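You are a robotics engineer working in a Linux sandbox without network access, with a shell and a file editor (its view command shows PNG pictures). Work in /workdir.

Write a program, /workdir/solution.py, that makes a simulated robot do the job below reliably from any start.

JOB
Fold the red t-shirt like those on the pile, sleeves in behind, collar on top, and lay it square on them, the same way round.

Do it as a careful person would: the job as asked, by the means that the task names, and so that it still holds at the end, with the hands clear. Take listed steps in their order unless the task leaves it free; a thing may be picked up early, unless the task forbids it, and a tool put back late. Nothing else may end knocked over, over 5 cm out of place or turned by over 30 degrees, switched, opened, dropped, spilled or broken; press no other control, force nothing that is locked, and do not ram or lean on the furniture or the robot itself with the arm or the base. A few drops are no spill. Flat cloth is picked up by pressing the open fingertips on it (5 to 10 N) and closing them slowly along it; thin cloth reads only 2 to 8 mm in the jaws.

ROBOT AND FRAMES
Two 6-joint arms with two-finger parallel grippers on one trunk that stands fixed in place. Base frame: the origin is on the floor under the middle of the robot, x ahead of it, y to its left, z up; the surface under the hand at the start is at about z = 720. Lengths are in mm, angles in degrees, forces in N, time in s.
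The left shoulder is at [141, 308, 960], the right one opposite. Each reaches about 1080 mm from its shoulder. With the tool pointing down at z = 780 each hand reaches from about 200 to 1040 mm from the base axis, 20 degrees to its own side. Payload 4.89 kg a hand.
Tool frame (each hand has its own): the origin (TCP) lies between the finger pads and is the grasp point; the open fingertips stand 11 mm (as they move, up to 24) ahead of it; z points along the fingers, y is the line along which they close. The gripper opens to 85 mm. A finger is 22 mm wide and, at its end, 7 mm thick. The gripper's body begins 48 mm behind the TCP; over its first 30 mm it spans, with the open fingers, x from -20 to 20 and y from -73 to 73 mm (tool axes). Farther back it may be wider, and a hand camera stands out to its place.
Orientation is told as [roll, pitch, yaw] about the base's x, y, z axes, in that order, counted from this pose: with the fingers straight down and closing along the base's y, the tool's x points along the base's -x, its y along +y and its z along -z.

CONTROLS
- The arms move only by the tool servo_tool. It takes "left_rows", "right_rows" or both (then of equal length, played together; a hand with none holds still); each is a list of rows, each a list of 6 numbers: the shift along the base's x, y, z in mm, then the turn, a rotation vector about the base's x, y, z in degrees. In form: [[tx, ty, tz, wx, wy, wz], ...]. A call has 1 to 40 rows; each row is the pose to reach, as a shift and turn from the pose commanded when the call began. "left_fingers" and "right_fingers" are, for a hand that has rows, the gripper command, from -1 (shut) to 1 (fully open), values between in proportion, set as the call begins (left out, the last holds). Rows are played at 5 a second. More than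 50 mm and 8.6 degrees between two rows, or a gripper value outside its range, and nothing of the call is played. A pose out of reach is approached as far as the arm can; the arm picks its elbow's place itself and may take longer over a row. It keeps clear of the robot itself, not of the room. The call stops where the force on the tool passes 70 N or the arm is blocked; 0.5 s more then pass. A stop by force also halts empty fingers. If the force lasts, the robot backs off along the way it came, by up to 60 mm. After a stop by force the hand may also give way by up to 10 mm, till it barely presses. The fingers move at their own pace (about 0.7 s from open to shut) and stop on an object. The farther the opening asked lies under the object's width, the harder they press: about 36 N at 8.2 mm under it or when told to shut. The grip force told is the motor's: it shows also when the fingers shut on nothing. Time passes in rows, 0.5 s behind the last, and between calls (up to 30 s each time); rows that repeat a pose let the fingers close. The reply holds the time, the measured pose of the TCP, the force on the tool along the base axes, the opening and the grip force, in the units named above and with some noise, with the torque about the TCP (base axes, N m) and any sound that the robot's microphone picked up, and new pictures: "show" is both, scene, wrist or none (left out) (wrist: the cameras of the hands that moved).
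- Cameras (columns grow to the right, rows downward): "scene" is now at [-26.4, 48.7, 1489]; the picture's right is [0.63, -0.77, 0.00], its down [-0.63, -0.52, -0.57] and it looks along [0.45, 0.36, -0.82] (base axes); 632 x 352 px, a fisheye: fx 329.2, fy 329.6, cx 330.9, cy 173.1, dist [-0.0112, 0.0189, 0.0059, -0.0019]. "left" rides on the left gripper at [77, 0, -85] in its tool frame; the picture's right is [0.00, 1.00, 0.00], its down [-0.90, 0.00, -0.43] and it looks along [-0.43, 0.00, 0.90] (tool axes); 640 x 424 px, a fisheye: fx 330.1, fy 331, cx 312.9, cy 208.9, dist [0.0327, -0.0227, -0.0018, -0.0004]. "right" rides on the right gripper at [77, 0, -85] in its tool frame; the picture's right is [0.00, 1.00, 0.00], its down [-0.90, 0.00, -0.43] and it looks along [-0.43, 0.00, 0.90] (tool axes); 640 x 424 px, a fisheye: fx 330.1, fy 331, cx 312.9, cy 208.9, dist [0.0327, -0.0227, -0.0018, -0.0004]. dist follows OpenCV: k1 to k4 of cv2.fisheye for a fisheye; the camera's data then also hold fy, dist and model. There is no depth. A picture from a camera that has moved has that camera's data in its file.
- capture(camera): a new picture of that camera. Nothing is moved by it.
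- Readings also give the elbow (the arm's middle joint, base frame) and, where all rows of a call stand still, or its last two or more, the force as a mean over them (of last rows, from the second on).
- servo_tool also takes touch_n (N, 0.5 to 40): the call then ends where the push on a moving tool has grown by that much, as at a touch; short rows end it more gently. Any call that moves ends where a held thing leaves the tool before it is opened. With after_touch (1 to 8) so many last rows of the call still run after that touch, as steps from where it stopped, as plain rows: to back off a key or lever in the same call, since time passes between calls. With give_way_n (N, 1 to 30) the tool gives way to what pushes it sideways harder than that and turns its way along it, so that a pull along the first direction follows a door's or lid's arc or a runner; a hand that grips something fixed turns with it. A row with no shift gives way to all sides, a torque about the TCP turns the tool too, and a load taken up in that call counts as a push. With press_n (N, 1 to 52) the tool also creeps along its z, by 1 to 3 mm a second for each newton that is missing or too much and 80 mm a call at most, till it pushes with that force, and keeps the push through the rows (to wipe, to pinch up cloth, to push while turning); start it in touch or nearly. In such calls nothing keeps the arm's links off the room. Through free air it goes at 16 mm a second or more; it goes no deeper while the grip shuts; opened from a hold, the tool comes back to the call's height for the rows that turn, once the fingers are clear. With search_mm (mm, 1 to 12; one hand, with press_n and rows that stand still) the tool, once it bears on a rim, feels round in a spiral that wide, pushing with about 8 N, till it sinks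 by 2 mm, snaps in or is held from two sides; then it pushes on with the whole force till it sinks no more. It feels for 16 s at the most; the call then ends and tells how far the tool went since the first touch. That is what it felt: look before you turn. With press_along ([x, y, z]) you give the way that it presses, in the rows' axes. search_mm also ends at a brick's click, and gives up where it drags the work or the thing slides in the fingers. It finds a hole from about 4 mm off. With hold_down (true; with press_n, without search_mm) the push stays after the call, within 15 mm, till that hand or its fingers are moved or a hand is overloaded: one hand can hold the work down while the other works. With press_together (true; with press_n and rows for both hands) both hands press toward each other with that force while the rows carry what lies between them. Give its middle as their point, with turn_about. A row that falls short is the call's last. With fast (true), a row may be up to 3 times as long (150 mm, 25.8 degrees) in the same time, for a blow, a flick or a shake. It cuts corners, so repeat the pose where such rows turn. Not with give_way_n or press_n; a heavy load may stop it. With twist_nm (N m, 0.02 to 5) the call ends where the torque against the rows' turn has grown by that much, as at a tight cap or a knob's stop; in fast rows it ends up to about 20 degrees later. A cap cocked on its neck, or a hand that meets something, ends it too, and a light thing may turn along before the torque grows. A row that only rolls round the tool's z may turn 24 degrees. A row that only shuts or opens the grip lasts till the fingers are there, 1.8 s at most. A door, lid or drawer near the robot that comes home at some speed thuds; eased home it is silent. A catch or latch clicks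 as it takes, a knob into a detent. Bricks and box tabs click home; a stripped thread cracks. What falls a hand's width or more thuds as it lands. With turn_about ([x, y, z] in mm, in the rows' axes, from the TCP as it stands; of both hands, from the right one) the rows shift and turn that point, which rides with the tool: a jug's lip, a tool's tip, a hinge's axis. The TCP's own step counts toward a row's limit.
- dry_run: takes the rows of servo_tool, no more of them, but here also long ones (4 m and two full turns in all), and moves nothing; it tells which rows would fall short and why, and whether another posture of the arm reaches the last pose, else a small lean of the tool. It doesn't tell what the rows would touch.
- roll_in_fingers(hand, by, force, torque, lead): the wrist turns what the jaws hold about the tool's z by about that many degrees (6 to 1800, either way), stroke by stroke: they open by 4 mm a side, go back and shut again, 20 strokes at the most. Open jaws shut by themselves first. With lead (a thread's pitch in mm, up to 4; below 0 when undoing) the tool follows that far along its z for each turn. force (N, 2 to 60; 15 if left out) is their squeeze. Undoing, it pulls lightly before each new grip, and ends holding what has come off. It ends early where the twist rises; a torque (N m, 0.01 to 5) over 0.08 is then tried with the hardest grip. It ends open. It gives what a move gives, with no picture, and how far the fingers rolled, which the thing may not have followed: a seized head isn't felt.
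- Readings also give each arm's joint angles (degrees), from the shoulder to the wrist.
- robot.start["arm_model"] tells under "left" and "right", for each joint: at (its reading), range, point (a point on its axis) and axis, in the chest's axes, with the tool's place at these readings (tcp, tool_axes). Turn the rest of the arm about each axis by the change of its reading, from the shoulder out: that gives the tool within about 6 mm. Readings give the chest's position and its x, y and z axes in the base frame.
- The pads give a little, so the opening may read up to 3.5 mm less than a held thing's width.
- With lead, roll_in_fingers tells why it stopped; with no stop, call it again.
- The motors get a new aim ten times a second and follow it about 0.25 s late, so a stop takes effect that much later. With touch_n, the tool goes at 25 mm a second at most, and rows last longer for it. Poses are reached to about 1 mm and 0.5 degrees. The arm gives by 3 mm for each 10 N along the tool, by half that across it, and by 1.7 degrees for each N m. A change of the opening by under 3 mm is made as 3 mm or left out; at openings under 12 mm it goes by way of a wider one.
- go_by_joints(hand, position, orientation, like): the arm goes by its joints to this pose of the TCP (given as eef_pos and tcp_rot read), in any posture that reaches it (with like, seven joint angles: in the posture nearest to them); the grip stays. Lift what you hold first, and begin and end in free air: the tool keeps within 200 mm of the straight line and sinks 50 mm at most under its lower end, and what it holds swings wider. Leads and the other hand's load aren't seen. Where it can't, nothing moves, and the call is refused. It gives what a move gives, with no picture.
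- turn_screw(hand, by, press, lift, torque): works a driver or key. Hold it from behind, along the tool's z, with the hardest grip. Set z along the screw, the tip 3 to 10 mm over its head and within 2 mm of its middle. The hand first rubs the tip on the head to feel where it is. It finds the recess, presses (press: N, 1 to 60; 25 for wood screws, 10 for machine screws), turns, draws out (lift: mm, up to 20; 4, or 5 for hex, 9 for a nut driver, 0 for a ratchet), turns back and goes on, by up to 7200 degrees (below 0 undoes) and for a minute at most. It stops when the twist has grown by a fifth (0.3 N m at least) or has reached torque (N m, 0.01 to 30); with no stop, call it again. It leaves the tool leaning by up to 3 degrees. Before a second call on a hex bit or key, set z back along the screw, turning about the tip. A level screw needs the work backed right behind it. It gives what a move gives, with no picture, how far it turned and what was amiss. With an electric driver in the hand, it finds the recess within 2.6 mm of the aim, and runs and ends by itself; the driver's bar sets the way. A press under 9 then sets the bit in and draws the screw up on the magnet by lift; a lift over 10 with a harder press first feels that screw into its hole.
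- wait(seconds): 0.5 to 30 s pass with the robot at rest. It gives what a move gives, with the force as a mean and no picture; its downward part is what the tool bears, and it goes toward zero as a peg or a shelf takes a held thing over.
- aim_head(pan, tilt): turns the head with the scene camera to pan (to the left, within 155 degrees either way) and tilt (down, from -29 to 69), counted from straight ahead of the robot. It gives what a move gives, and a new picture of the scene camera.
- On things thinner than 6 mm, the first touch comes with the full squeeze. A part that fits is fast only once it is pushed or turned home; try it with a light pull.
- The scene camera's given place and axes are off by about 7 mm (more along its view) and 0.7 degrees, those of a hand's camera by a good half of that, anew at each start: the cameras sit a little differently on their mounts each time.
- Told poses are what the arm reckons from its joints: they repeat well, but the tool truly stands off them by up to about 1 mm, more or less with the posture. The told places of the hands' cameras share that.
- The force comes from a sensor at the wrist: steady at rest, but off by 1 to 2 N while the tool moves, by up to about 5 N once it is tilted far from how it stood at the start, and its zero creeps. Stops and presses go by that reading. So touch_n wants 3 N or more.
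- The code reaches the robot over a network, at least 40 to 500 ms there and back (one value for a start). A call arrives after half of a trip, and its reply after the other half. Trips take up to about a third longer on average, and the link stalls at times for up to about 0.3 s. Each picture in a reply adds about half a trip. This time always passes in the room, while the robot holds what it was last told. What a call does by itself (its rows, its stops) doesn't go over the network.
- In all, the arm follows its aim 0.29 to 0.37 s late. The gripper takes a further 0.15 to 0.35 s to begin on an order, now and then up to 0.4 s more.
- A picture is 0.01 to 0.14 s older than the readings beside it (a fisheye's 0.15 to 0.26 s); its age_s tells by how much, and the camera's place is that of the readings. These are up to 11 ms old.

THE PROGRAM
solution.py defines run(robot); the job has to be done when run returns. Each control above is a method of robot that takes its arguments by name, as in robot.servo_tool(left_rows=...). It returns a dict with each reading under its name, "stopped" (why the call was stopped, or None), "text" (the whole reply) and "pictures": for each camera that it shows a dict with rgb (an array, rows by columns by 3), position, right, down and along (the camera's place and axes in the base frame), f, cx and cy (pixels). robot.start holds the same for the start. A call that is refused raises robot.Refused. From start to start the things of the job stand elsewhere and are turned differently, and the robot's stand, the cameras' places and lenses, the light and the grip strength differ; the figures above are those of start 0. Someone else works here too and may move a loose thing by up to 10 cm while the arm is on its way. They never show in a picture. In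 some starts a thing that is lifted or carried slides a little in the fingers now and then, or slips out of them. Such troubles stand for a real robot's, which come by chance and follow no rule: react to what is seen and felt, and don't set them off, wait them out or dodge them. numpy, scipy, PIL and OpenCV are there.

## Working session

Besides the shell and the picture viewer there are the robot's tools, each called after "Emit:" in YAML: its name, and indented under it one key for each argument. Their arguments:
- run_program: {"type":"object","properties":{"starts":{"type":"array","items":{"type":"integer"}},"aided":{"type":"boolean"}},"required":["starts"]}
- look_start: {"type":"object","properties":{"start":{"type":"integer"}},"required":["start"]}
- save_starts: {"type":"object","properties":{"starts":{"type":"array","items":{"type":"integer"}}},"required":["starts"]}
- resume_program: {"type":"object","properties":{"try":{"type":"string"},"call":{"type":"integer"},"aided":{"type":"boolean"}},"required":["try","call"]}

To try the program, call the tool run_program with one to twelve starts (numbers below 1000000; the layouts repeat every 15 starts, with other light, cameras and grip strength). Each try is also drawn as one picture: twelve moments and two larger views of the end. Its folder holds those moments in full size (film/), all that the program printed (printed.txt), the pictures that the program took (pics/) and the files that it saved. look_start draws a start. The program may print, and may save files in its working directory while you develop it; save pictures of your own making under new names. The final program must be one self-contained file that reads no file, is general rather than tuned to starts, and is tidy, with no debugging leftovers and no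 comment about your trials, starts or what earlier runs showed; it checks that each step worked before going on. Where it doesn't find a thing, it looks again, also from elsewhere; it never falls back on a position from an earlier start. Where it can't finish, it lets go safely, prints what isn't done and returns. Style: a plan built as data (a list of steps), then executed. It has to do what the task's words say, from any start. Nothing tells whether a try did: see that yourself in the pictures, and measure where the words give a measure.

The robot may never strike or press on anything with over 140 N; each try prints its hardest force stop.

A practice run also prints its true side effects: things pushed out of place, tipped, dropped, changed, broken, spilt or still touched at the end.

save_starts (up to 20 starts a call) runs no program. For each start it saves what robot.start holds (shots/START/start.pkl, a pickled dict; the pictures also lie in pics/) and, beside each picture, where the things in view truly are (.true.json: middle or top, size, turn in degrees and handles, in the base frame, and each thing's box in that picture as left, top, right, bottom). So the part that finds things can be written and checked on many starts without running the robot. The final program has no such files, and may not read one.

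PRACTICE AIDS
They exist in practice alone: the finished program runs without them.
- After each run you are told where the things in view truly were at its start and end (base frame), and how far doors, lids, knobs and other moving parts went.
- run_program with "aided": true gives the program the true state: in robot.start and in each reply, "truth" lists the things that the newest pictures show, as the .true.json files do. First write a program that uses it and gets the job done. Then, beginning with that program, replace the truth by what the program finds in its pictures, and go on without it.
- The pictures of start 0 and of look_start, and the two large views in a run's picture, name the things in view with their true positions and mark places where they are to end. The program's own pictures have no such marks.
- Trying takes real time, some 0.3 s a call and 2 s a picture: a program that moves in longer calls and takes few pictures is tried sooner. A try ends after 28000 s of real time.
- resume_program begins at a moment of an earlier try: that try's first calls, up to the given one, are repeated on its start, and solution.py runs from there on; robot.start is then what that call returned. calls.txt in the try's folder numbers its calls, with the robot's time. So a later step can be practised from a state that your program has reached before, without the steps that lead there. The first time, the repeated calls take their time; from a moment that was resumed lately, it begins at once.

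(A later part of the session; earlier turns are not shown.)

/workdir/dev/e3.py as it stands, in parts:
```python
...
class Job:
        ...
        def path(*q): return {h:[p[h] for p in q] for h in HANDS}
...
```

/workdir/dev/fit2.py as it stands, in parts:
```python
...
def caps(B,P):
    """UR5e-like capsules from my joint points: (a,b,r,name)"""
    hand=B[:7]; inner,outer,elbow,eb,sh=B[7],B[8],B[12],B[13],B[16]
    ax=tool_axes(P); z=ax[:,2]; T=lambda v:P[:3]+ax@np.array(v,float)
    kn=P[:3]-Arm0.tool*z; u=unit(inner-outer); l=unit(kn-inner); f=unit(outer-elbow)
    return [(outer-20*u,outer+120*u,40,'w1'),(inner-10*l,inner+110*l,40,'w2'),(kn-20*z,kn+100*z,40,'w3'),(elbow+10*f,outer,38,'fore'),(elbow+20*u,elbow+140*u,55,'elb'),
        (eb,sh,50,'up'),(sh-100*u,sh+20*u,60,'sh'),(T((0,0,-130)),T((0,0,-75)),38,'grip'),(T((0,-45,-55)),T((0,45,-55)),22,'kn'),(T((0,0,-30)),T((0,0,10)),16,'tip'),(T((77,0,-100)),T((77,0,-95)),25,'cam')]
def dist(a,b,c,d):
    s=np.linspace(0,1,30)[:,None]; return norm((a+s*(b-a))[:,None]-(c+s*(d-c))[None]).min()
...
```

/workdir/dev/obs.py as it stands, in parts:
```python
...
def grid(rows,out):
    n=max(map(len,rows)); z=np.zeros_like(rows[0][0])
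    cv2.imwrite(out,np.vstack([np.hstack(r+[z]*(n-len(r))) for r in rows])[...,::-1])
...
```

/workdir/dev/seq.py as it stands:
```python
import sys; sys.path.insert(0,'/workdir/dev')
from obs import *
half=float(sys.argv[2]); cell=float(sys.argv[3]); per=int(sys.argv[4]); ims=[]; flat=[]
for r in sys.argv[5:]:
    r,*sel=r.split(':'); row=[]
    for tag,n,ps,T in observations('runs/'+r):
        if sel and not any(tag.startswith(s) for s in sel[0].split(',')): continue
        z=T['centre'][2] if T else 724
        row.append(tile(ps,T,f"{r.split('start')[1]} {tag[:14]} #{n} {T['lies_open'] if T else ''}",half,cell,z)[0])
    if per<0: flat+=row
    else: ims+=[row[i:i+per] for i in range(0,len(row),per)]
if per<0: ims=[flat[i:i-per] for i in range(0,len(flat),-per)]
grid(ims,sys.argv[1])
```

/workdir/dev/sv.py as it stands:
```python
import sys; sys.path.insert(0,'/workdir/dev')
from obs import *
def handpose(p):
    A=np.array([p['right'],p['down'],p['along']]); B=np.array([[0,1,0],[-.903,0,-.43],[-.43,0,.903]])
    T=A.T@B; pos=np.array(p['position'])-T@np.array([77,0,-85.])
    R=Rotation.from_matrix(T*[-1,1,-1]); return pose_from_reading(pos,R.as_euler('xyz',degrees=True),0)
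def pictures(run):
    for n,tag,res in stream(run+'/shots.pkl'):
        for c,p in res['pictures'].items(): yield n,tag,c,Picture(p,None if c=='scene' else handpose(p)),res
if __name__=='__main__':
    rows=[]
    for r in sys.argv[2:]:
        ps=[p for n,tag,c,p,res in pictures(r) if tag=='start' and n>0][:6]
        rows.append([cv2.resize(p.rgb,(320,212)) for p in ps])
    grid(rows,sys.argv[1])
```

```bash
cd /workdir && cat > dev/fit3.py <<'E'
exec(open('/workdir/dev/fit2.py').read().split("res=collections")[0])
G0,G1=[],[]
for D,k,P,t,L,R in S:
    if k is None or k<3: continue
    for G,kk in ((G0,k-1),(G1,k)):
        a,b=caps(L[kk],P['left'][kk]),caps(R[kk],P['right'][kk]); names=[x[3] for x in a]
        g=np.array([[dist(x[0],x[1],y[0],y[1])-x[2]-y[2] for y in b] for x in a]); G.append(np.minimum(g,g.T))
G0,G1=np.array(G0),np.array(G1); print('     ',*[f'{n:>5}' for n in names])
for i,n in enumerate(names): print(f'{n:>5}',*[f'{np.sort(G0[:,i,j])[2]:5.0f}' for j in range(i+1)])
M=np.sort(G0,0)[2]; ex=(G1-M).reshape(len(G1),-1).min(1); print(np.percentile(ex,[0,10,50,75,90,100]).round())
pickle.dump((G0,G1,names),open('/tmp/G.pkl','wb'))
for i,j in ((0,0),(0,1),(1,1),(0,2),(0,3),(1,3)): print(names[i],names[j],np.sort(G0[:,i,j])[:60:3].round())
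E
python3 dev/fit3.py
```

```text
242.08931979508478 99.9892494221254 134.00354 424.97906201816056 392.0020387456536
         w1    w2    w3  fore   elb    up    sh  grip    kn   tip   cam
   w1    60
   w2     9    -9
   w3    14    -6    -8
 fore    62    42    65   178
  elb   116    43    53   209   238
   up    95    50    48   203   232   242
   sh   110    81    53   203   251   259   428
 grip    28    13    -7   101    97    54    46    -6
   kn    49    35     0   135   170    56    37   -19   -28
  tip   106    91    53   177   198    87    68    25    -0    39
  cam    43    42   -18   111   108    33    52   -45   -23    10   -20
[-60. -16.  -3.   1.   5.  16.]
w1 w1 [ 44.  70.  89.  92.  92.  93.  94.  94.  96.  98.  98.  99. 100. 101.
 101. 102. 103. 104. 105. 106.]
w1 w2 [ 6.  9. 10. 10. 10. 10. 11. 12. 13. 14. 14. 15. 16. 17. 17. 17. 18. 19.
 19. 19.]
w2 w2 [-10.  -8.  -7.  -7.  -7.  -6.  -6.  -5.  -5.  -5.  -5.  -4.  -4.  -4.
  -4.  -3.  -3.  -3.  -3.  -3.]
w1 w3 [13. 14. 16. 16. 17. 17. 18. 18. 18. 19. 19. 20. 20. 20. 21. 21. 21. 22.
 22. 22.]
w1 fore [ 51.  94. 138. 143. 151. 157. 161. 163. 167. 168. 172. 174. 175. 176.
 178. 179. 181. 182. 183. 184.]
w2 fore [  8.  46.  96.  99. 100. 106. 111. 117. 119. 120. 123. 124. 126. 127.
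 127. 128. 129. 130. 130. 131.]
```

```bash
cd /workdir && python3 dev/seq.py view/a.png 170 0.8 -3 010_start13 011_start13 012_start13 013_start13 && python3 - <<'E'
import cv2,numpy as np
a=cv2.imread('/workdir/view/a.png'); n=a.shape[1]//3; T=[a[i*n:(i+1)*n,j*n:(j+1)*n] for i in range(4) for j in range(3)]
S=[T[i] for i in (1,3,4,6,7,10)]; cv2.imwrite('/workdir/view/a.png',np.vstack([np.hstack(S[:3]),np.hstack(S[3:])]))
E
sed -n '/>> stack/,$p' runs/015_start0/log.txt | grep -v "^CTX" | cut -c1-200; cat dev/x3.py | head -60; python3 -c "import mujoco" ; python3 -c "import numba"; which gcc cc g++ clang
```

```text
>> stack
#159 [2089] t=335.4 n=7 left=1.0 right=1.0  |l 438 623 1219.8 r -0 -0 28 F -0 -1 1 w85.2 |r 716 -137 1129.5 r 0 -4 23 F -1 -1 -0 w85.2
  = pile R([818.7 -93.5] 5.2 [223.5 186.1])
  = folded R([597.2 197.7] 178.5 [427.1 202.8])
>> fold_onto_pile R([597.2 197.7] 178.5 [427.1 202.8]) [ 77.4 -77.4]
!! trouble in fold_onto_pile the hands have no room for this fold
>> turn_onto_pile R([597.2 197.7] 178.5 [427.1 202.8]) [ 77.4 -77.4]
#161 [2098] t=339.8 n=10 left=0.32 right=0.32  |l 617 275 808.2 r -0 0 -92 F -0 -0 -0 w56.4 |r 614 120 807.2 r 0 0 89 F -0 -0 -0 w56.1
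   dry: every row is in reach
  = can_follow True
  = has_moved False
  = has_moved False
#164 [2107] t=341.0 n=1   |l 618 275 761.7 r -0 -0 -92 F 1 -1 0 w56.4 |r 615 119 761.2 r 0 0 88 F -1 -0 0 w56.1
#165 [2126] t=342.8 n=6 touch_n=6 touch |l 618 275 744.5 r -0 -0 -92 F -0 -1 4 w56.4
#166 [2148] t=344.6 n=6 touch_n=6 touch |r 614 120 744.2 r 0 0 88 F -1 -1 3 w56.4
#167 [2207] t=348.0 n=1 left=-1.0 right=-1.0  |l 619 275 748.5 r 0 -0 -92 F 1 -1 9 w7.1 |r 615 120 748.0 r 0 -0 88 F 0 0 8 w6.8
#168 [2290] t=353.2 n=23   |l 458 282 765.4 r 0 -8 -92 F 0 -1 1 w7.1 |r 454 121 765.0 r 0 -8 88 F 0 -0 -0 w6.8
#169 [2322] t=356.3 n=9 left=-0.29 right=-0.29  |l 418 283 855.9 r 0 -8 -92 F 1 -1 -0 w30.1 |r 414 121 854.8 r 0 -8 88 F -0 -0 -0 w29.4
#170 [2326] t=359.7 n=10 left=1.0 right=1.0  |l 455 279 1219.9 r -11 6 20 F 0 -0 0 w85.2 |r 492 46 1219.1 r 14 1 20 F -0 0 -0 w85.2
OBS turn_onto_pile 172 [533.2 201.3] area 41732.0 print 0.0 {'centre': [528.0, 203.0, 734.0], 'top_z': 763.0, 'own_corners': [[625.0, 159.0, 728.0], [619.0, 255.0, 725.0], [590.0, 215.0, 746.0], [564.
  = folded R([533.9 200.5] -0.8 [214.7 205.2])
#173 [2334] t=362.8 n=8 left=0.41  |l 448 202 807.1 r 0 -0 89 F 1 -1 0 w60.5 |r 489 -387 1219.1 r 0 -0 4 F -0 -0 0 w85.2
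   dry: every row is in reach
  = can_follow True
  = has_moved False
#175 [2339] t=363.8 n=1   |l 448 202 761.5 r 0 -0 89 F 0 -1 1 w60.5
#176 [2352] t=365.6 n=6 touch_n=6 touch |l 449 202 743.2 r 0 -0 89 F -0 0 2 w60.5
#177 [2375] t=368.1 n=1 left=-1.0  |l 450 202 747.8 r -0 -0 89 F 0 0 15 w5.3
#178 [2436] t=375.3 n=33   |l 943 -40 971.1 r 25 -28 -72 F 1 0 -0 w4.7
#179 [2486] t=380.4 n=18   |l 737 -100 804.0 r 28 0 -85 F 1 -1 1 w4.7
#180 [2507] t=383.2 n=9 left=-0.29  |l 696 -104 894.0 r 28 0 -85 F 2 -0 0 w29.4
#181 [2510] t=386.4 n=8 left=1.0 right=1.0  |l 630 105 1218.9 r -17 -9 -5 F 1 -1 0 w85.2 |r 670 -222 1218.7 r 15 -3 -7 F -0 -1 -0 w85.2
OBS turn_onto_pile 183 [837.7 -84.5] area 36708.0 print 1920.0 {'centre': [842.0, -85.0, 778.0], 'top_z': 816.0, 'own_corners': [[945.0, -62.0, 759.0], [927.0, -114.0, 763.0], [930.0, -99.0, 776.0], [
LATE
TRUTH {'red t-shirt': ([842.0, -85.0, 778.0], None), 'folded teal t-shirt': ([822.0, -91.0, 751.0], -85.0), 'folded yellow t-shirt': ([823.0, -85.0, 730.0], -87.0), 'green game deck': ([480.0, -565.0,
VAR=dict(kind='two',half_open=56,half_len=226,tilt=28,inset=22,opening=60,over=70,low=-30,end=20,rest=22,show=None)
def transfer(J,frame,offsets,opening,hang,flip,lift_forward):
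    """frame: origin at the grip line, forward toward the collar"""
    H,goal,top=J.handling,J.room.pile,762; half=114; paths=[]
    for across in offsets:
        yaw=bearing(frame.forward)+90; turn=wrap(bearing(goal.forward)-bearing(frame.forward)+180*flip)
        way=[with_tips_at(frame.at(lift_forward*s,across),TABLE+(hang+20)*s,yaw) for s in (0,.33,.66,1)]
        start,stop=frame.at(lift_forward),goal.at(half+VAR['over'])
        for s in np.linspace(0,1,6)[1:]:
            f=Frame(start+(stop-start)*s,heading(bearing(frame.forward)+turn*s)); way.append(with_tips_at(f.at(0,across),top+hang+15,yaw+turn*s))
        across*=-1 if flip else 1
        way+=[with_tips_at(goal.at(half+VAR['over'],across),top+hang+VAR['low'],yaw+turn)]
        for s in np.linspace(0,1,7):
            way.append(with_tips_at(goal.at(half-10+(VAR['end']-2*half+10)*s,across),top+hang+VAR['low']+(VAR['rest']-hang-VAR['low'])*s,yaw+turn,VAR['tilt']*s*goal.forward))
        paths.append(np.array(way))
    given,clear=H.share_out(*paths); log('room',clear,{h:norm(p[:,4:]).round() for h,p in given.items()})
    H.pinch({h:p[0] for h,p in given.items()},J.shirt,opening)
    for a,b in ((1,4),(4,10),(10,12),(12,14),(14,17)):
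        assert J.hands.move({h:p[a:b] for h,p in given.items()},160 if a<10 else 120,spin=35,show='both')
    H.let_go({h:-goal.forward for h in given},opening=34,sweep=45)
def run(robot):
    robot=Rec(robot); J,c=resumed(robot); VAR.update(c['var']); k=VAR['kind']
    J.look(np.array(c['near']),z=727); ring=J.shirt.outline.ring
    strip=Rectangle.fitted(ring).facing(J.room.pile.forward).reaching(ring); log('strip',strip.size)
    line=Frame(strip.at(strip.size[0]/2-VAR['half_len']),strip.forward); w=strip.size[1]/2-26; hang=VAR['half_len']-VAR['half_open']/2+3
    if k=='two': transfer(J,line,(w,-w),VAR['half_open'],hang,False,190)
    elif k=='one': transfer(J,line,(0.,),VAR['half_open'],hang,False,120)
    else:
        s=-1 if k=='flip' else 1
        J.handling.tuck(J.shirt,line.at(0,np.array([w,-w])),s*strip.forward,225,190 if s>0 else 100,70 if s>0 else 160,22,VAR['half_open'])
        J.look(strip.at(40*s),z=736); ring=J.shirt.outline.ring; P=Rectangle.fitted(ring).facing(s*strip.forward).reaching(ring); log('packet',P.size)
        if k=='side':
            goal=J.room.pile; out=-left_of(P.forward); grip=P.at(0,-P.size[1]/2+VAR['inset']); end=goal.at(0,-94+VAR['end']); yaw=bearing(P.forward); yaw2=yaw+wrap(bearing(goal.forward)-yaw)
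            way=np.array([with_tips_at(grip,TABLE,yaw),with_tips_at(grip-10*out,TABLE+60,yaw),with_tips_at(goal.at(0,94+90),762+60,yaw2),with_tips_at(goal.at(0,40),762+60,yaw2),with_tips_at(end,762+22,yaw2,20*left_of(goal.forward))])
            given,clear=J.handling.share_out(way); J.handling.pinch({h:p[0] for h,p in given.items()},J.shirt,VAR['opening'])
            for a in (1,2,3,4): J.hands.move({h:p[a:a+1] for h,p in given.items()},100,show='both')
            J.handling.let_go({h:-left_of(goal.forward) for h in given},opening=34,sweep=45)
        else:
            VAR['end']+=VAR['inset']-22
            transfer(J,Frame(P.at(VAR['inset']-P.size[0]/2),P.forward),(0.,),VAR['opening'],P.size[0]-VAR['inset']-VAR['opening']/2+8,k=='flip',150)
    J.look(J.room.pile.origin,z=780); robot.capture(camera='scene')
    print('done',robot.t)Traceback (most recent call last):
  File "<string>", line 1, in <module>
    import numba
ModuleNotFoundError: No module named 'numba'
which: no gcc in (/usr/local/sbin:/usr/local/bin:/usr/sbin:/usr/bin:/sbin:/bin)
which: no cc in (/usr/local/sbin:/usr/local/bin:/usr/sbin:/usr/bin:/sbin:/bin)
which: no g++ in (/usr/local/sbin:/usr/local/bin:/usr/sbin:/usr/bin:/sbin:/bin)
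which: no clang in (/usr/local/sbin:/usr/local/bin:/usr/sbin:/usr/bin:/sbin:/bin)
```

View /workdir/view/a.png

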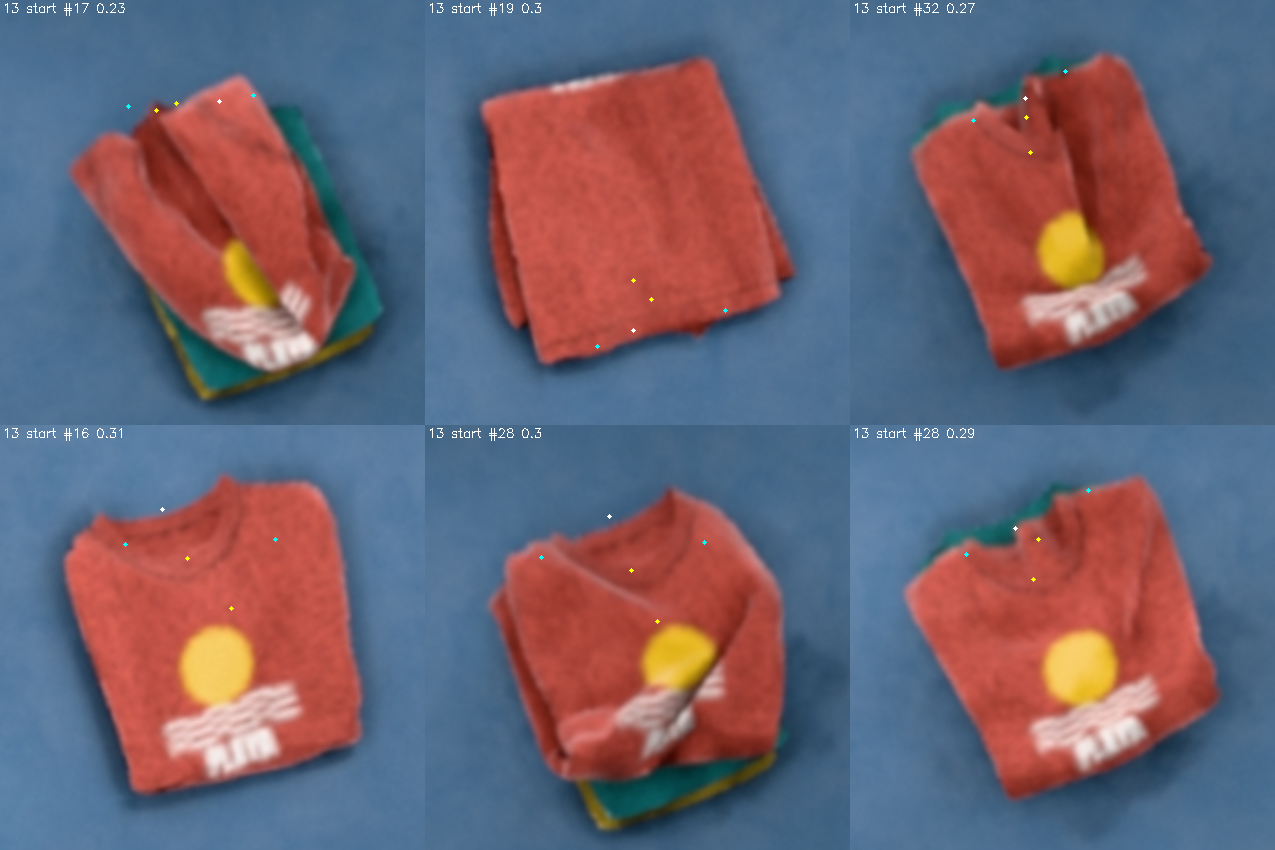

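```bash
cd /workdir && python3 - <<'E'
import sys; sys.path.insert(0,'/workdir/dev')
from sv import *
P=[q for q in pictures('/workdir/runs/011_start13') if 20<q[0]<31]; print([(q[0],q[2]) for q in P])
S=[cv2.resize(q[3].rgb[60:300,200:560],(420,280),interpolation=cv2.INTER_CUBIC) for q in P if q[2]=='scene']; W=[cv2.resize(q[3].rgb,(420,280)) for q in P if q[2]!='scene']
grid([S[:3],S[3:6],W[1:4]],'/workdir/view/a.png')
E
python3 -c "import mujoco;print(mujoco.__version__)"
```

```text
[(24, 'scene'), (24, 'right'), (25, 'scene'), (25, 'right'), (26, 'scene'), (26, 'right'), (27, 'scene'), (27, 'right'), (28, 'scene'), (28, 'right')]
3.10.0
```

View /workdir/view/a.png

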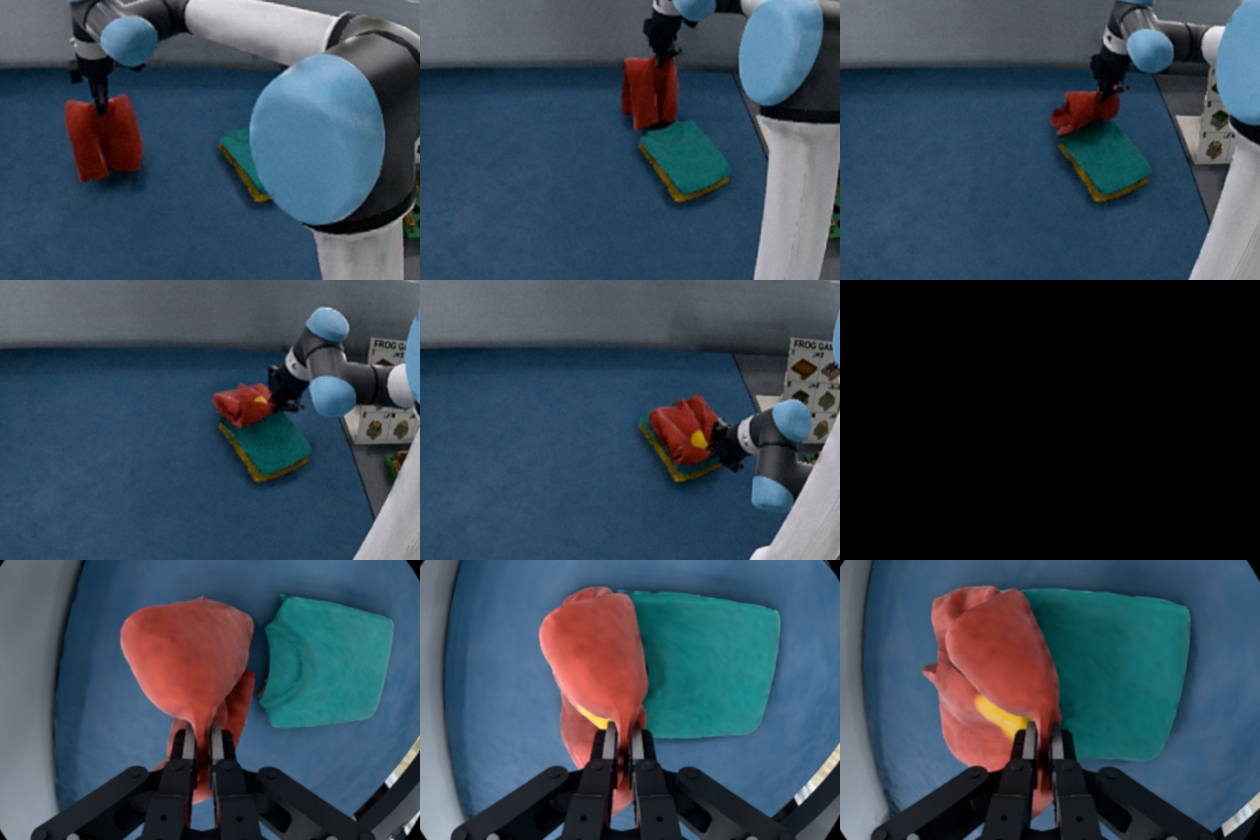

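```bash
cd /workdir && for s in 1 6 7 9 14; do sed -n '/>> stack/,$p' runs/015_start$s/log.txt | grep "^OBS\|= folded\|= pile\|^TRUTH" | cut -c1-420; done; python3 - <<'E'
import json
t=json.load(open('/workdir/shots/6/pics/000_scene.true.json'))
print({k:v for k,v in t.items() if k!='things'})
for x in t['things']: print(x)
E
```

```text
  = pile R([ 577.3 -341. ] -5.5 [227.4 188.7])
  = folded R([574.   71.7] 15.0 [431.3 197.1])
OBS fold_onto_pile 161 [ 567.3 -346. ] area 42776.0 print 6100.0 {'centre': [563.0, -343.0, 777.0], 'top_z': 804.0, 'own_corners': [[632.0, -295.0, 778.0], [638.0, -428.0, 773.0], [615.0, -341.0, 771.0], [607.0, -301.0, 768.0]], 'lies_open': 0.31, 'neck': [676.0, -354.0, 763.0]}
  = folded R([ 572.6 -345.3] -8.3 [217.7 205.1])
TRUTH {'red t-shirt': ([563.0, -343.0, 777.0], None), 'folded teal t-shirt': ([580.0, -341.0, 751.0], -96.0), 'folded yellow t-shirt': ([579.0, -342.0, 730.0], -98.0), 'green game deck': ([430.0, -815.0, 760.0], -90.0), 'frog game leaflet': ([683.0, -835.0, 853.0], -90.0)}
  = pile R([ 719.  -172.4] -15.3 [226.2 189.2])
  = folded R([553.8 272.6] -13.5 [439.6 203.6])
OBS fold_onto_pile 125 [ 714.  -178.4] area 44556.0 print 5592.0 {'centre': [711.0, -167.0, 772.0], 'top_z': 794.0, 'own_corners': [[841.0, -91.0, 760.0], [791.0, -276.0, 773.0], [764.0, -179.0, 768.0], [742.0, -181.0, 766.0]], 'lies_open': 0.31, 'neck': [816.0, -196.0, 769.0]}
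  = folded R([ 718.3 -171.5] -13.9 [219.1 210.7])
TRUTH {'red t-shirt': ([711.0, -167.0, 772.0], None), 'folded teal t-shirt': ([719.0, -170.0, 751.0], -105.0), 'folded yellow t-shirt': ([717.0, -168.0, 730.0], -107.0)}
  = pile R([ 586.  -322.1] -25.5 [227.9 190.6])
  = folded R([554.3 114.4] 0.5 [431.3 200.6])
OBS fold_onto_pile 123 [ 577.  -321.1] area 46180.0 print 3928.0 {'centre': [575.0, -318.0, 773.0], 'top_z': 794.0, 'own_corners': [[685.0, -305.0, 769.0], [629.0, -423.0, 769.0], [625.0, -319.0, 784.0], [623.0, -340.0, 772.0]], 'lies_open': 0.32, 'neck': [678.0, -371.0, 763.0]}
  = folded R([ 583.6 -320.8] -26.1 [224.1 209.6])
TRUTH {'red t-shirt': ([575.0, -318.0, 773.0], None), 'folded teal t-shirt': ([587.0, -323.0, 751.0], -115.0), 'folded yellow t-shirt': ([585.0, -314.0, 730.0], -118.0), 'green game deck': ([480.0, -765.0, 760.0], -90.0), 'frog game leaflet': ([733.0, -785.0, 853.0], -90.0)}
  = pile R([ 688.6 -230.5] 10.9 [226.  185.7])
  = folded R([563.6 249.9] -16.2 [438.9 191.1])
OBS fold_onto_pile 121 [ 682.6 -219.5] area 42284.0 print 4004.0 {'centre': [679.0, -231.0, 773.0], 'top_z': 797.0, 'own_corners': [[761.0, -102.0, 752.0], [801.0, -289.0, 771.0], [729.0, -212.0, 779.0], [719.0, -219.0, 766.0]], 'lies_open': 0.31, 'neck': [787.0, -214.0, 766.0]}
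  = folded R([ 685.9 -227.6] 12.3 [213.3 209. ])
TRUTH {'red t-shirt': ([679.0, -231.0, 773.0], None), 'folded teal t-shirt': ([692.0, -231.0, 751.0], -80.0), 'folded yellow t-shirt': ([692.0, -222.0, 730.0], -83.0)}
  = pile R([ 718.5 -279.1] 33.6 [230.4 189.1])
  = folded R([589.2 169.4] -0.8 [437.2 200.6])
OBS fold_onto_pile 187 [ 706.5 -286.1] area 43580.0 print 6888.0 {'centre': [701.0, -285.0, 778.0], 'top_z': 803.0, 'own_corners': [[730.0, -222.0, 768.0], [824.0, -298.0, 768.0], [728.0, -253.0, 795.0], [731.0, -237.0, 775.0]], 'lies_open': 0.31, 'neck': [797.0, -226.0, 763.0]}
TRUTH {'red t-shirt': ([701.0, -285.0, 778.0], None), 'folded teal t-shirt': ([718.0, -277.0, 751.0], -57.0), 'folded yellow t-shirt': ([713.0, -279.0, 730.0], -60.0), 'frog game leaflet': ([683.0, -835.0, 853.0], -90.0)}
{'time_s': 0.0}
{'name': 'red t-shirt', 'centre': [659.0, 150.0, 746.0], 'corners': [[599.0, 69.0, 751.0], [761.0, 62.0, 727.0], [689.0, 261.0, 728.0], [546.0, 181.0, 725.0]], 'top_z': 793.0, 'own_corners': [[677.0, 144.0, 721.0], [641.0, 200.0, 721.0], [618.0, 235.0, 725.0], [728.0, 79.0, 721.0]], 'lies_open': 0.24, 'neck': [654.0, 265.0, 721.0], 'box': [294, 154, 373, 205]}
{'name': 'folded teal t-shirt', 'centre': [719.0, -170.0, 751.0], 'size': [189.0, 229.0, 21.0], 'yaw': -105.0, 'tilt': 0, 'foot_top_z': [741.0, 762.0], 'box': [407, 150, 471, 212]}
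{'name': 'folded yellow t-shirt', 'centre': [717.0, -168.0, 730.0], 'size': [189.0, 229.0, 21.0], 'yaw': -107.0, 'tilt': 0, 'foot_top_z': [718.0, 742.0], 'box': [403, 157, 454, 218]}
```

```bash
cd /workdir && python3 dev/seq.py view/a.png 320 2.0 -4 015_start{3,4,12,14,0}:hold_by_hem && for s in 3 4 12 14 0; do echo == $s; grep -A4 "^OBS hold_by_hem" runs/015_start$s/log.txt | grep -v "^CTX\|^--\|^#" | cut -c1-90 | tr '\n' ' ' | sed 's/OBS/\nOBS/g; s/{.centre[^=]*=/=/g; s/  */ /g' | cut -c1-250; done
```

```text
== 3

OBS hold_by_hem 116 [549.2 107.6] area 136728.0 print 0.0 = find_hem (F([339. 116.5] -1.2) 0.86) = neck [750.9 103.1] = flat_frame F([339. 116.5] -1.9) 
OBS hold_by_hem 141 [590.4 180.9] area 110020.0 print 0.0 = find_hem (F([760.6 170.9] 174.4) 1.00) = neck None = flat_frame None 
OBS hold_by_hem 149 [591.4 181.9] area 109948.0 print 0.0 = find_hem (F([760.6 169.9] 174.3) 0.99) = neck None = flat_frame None 
== 4

OBS hold_by_hem 107 [531.6 94. ] area 131124.0 print 4300.0 = find_hem (F([637.8 -57.5] 121.3) 0.77) = neck [427.4 289.8] = flat_frame F([637.8 -57.5] 121.2) 
OBS hold_by_hem 121 [532.6 97. ] area 129008.0 print 4308.0 = find_hem (F([636.6 -47.9] 120.2) 0.65) = find_sleeve (F([348.6 248.8] -29.5) 0.66 -1) >> draw_out [764.2 7.7] 
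== 12

OBS hold_by_hem 84 [540.1 65. ] area 129596.0 print 4004.0 = find_hem (F([ 473. -120.3] 73.7) 0.73) = neck [573.6 266.5] = flat_frame F([ 473. -120.3] 75.4) 
OBS hold_by_hem 98 [543.1 60. ] area 126872.0 print 3984.0 = find_hem (F([ 468.9 -119.7] 72.3) 0.71) = neck [577. 259.1] = flat_frame F([ 468.9 -119.7] 74.1) 
OBS hold_by_hem 112 [541.1 54. ] area 123708.0 print 3984.0 = find_hem (F([ 474.1 -114.5] 73.8) 0.67) = find_sleeve (F([692.9 237. ] -137.8) 0.65 1) >> draw_out [740.9 158. ] 
OBS hold_by_hem 170 [648.4 228.8] area 138812.0 print 5648.0 = find_hem (F([859.8 210.1] 179.0) 0.93) = neck [449.1 228.2] = flat_frame F([859.8 210.1] 177.5) 
OBS hold_by_hem 184 [650.4 240.8] area 137392.0 print 5648.0 {'centre': [637.0, 230.0, 725 LATE TRUTH {'red t-shirt': ([637.0, 230.0, 725.0], None), 'folded teal t-shirt': ([799.0, -127. 
== 14

OBS hold_by_hem 118 [541. 103.7] area 136012.0 print 0.0 = find_hem (F([636.3 -59.3] 119.8) 0.88) = neck [442.8 302.3] = flat_frame F([636.3 -59.3] 118.2) 
OBS hold_by_hem 149 [591. 168.5] area 141848.0 print 6756.0 = find_hem (F([376.8 150.1] -1.4) 0.88) = neck [792. 136.3] = flat_frame F([376.8 150.1] -1.9) 
== 0

OBS hold_by_hem 106 [595.8 217. ] area 132616.0 print 3500.0 = find_hem (F([800.1 219.5] -178.6) 0.78) = neck [398.8 218.5] = flat_frame F([800.1 219.5] -179.8) 
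OBS hold_by_hem 120 [602.8 212. ] area 130860.0 print 3496.0 = find_hem (F([801.9 215. ] 179.8) 0.74) = neck [403.7 221.1] = flat_frame F([801.9 215. ] 179.1) 
OBS hold_by_hem 134 [599.8 214. ] area 131772.0 print 3484.0 = find_hem (F([798.3 219.7] -178.9) 0.76) = neck [401. 221.8] = flat_frame F([798.3 219.7] 179.7) 
```

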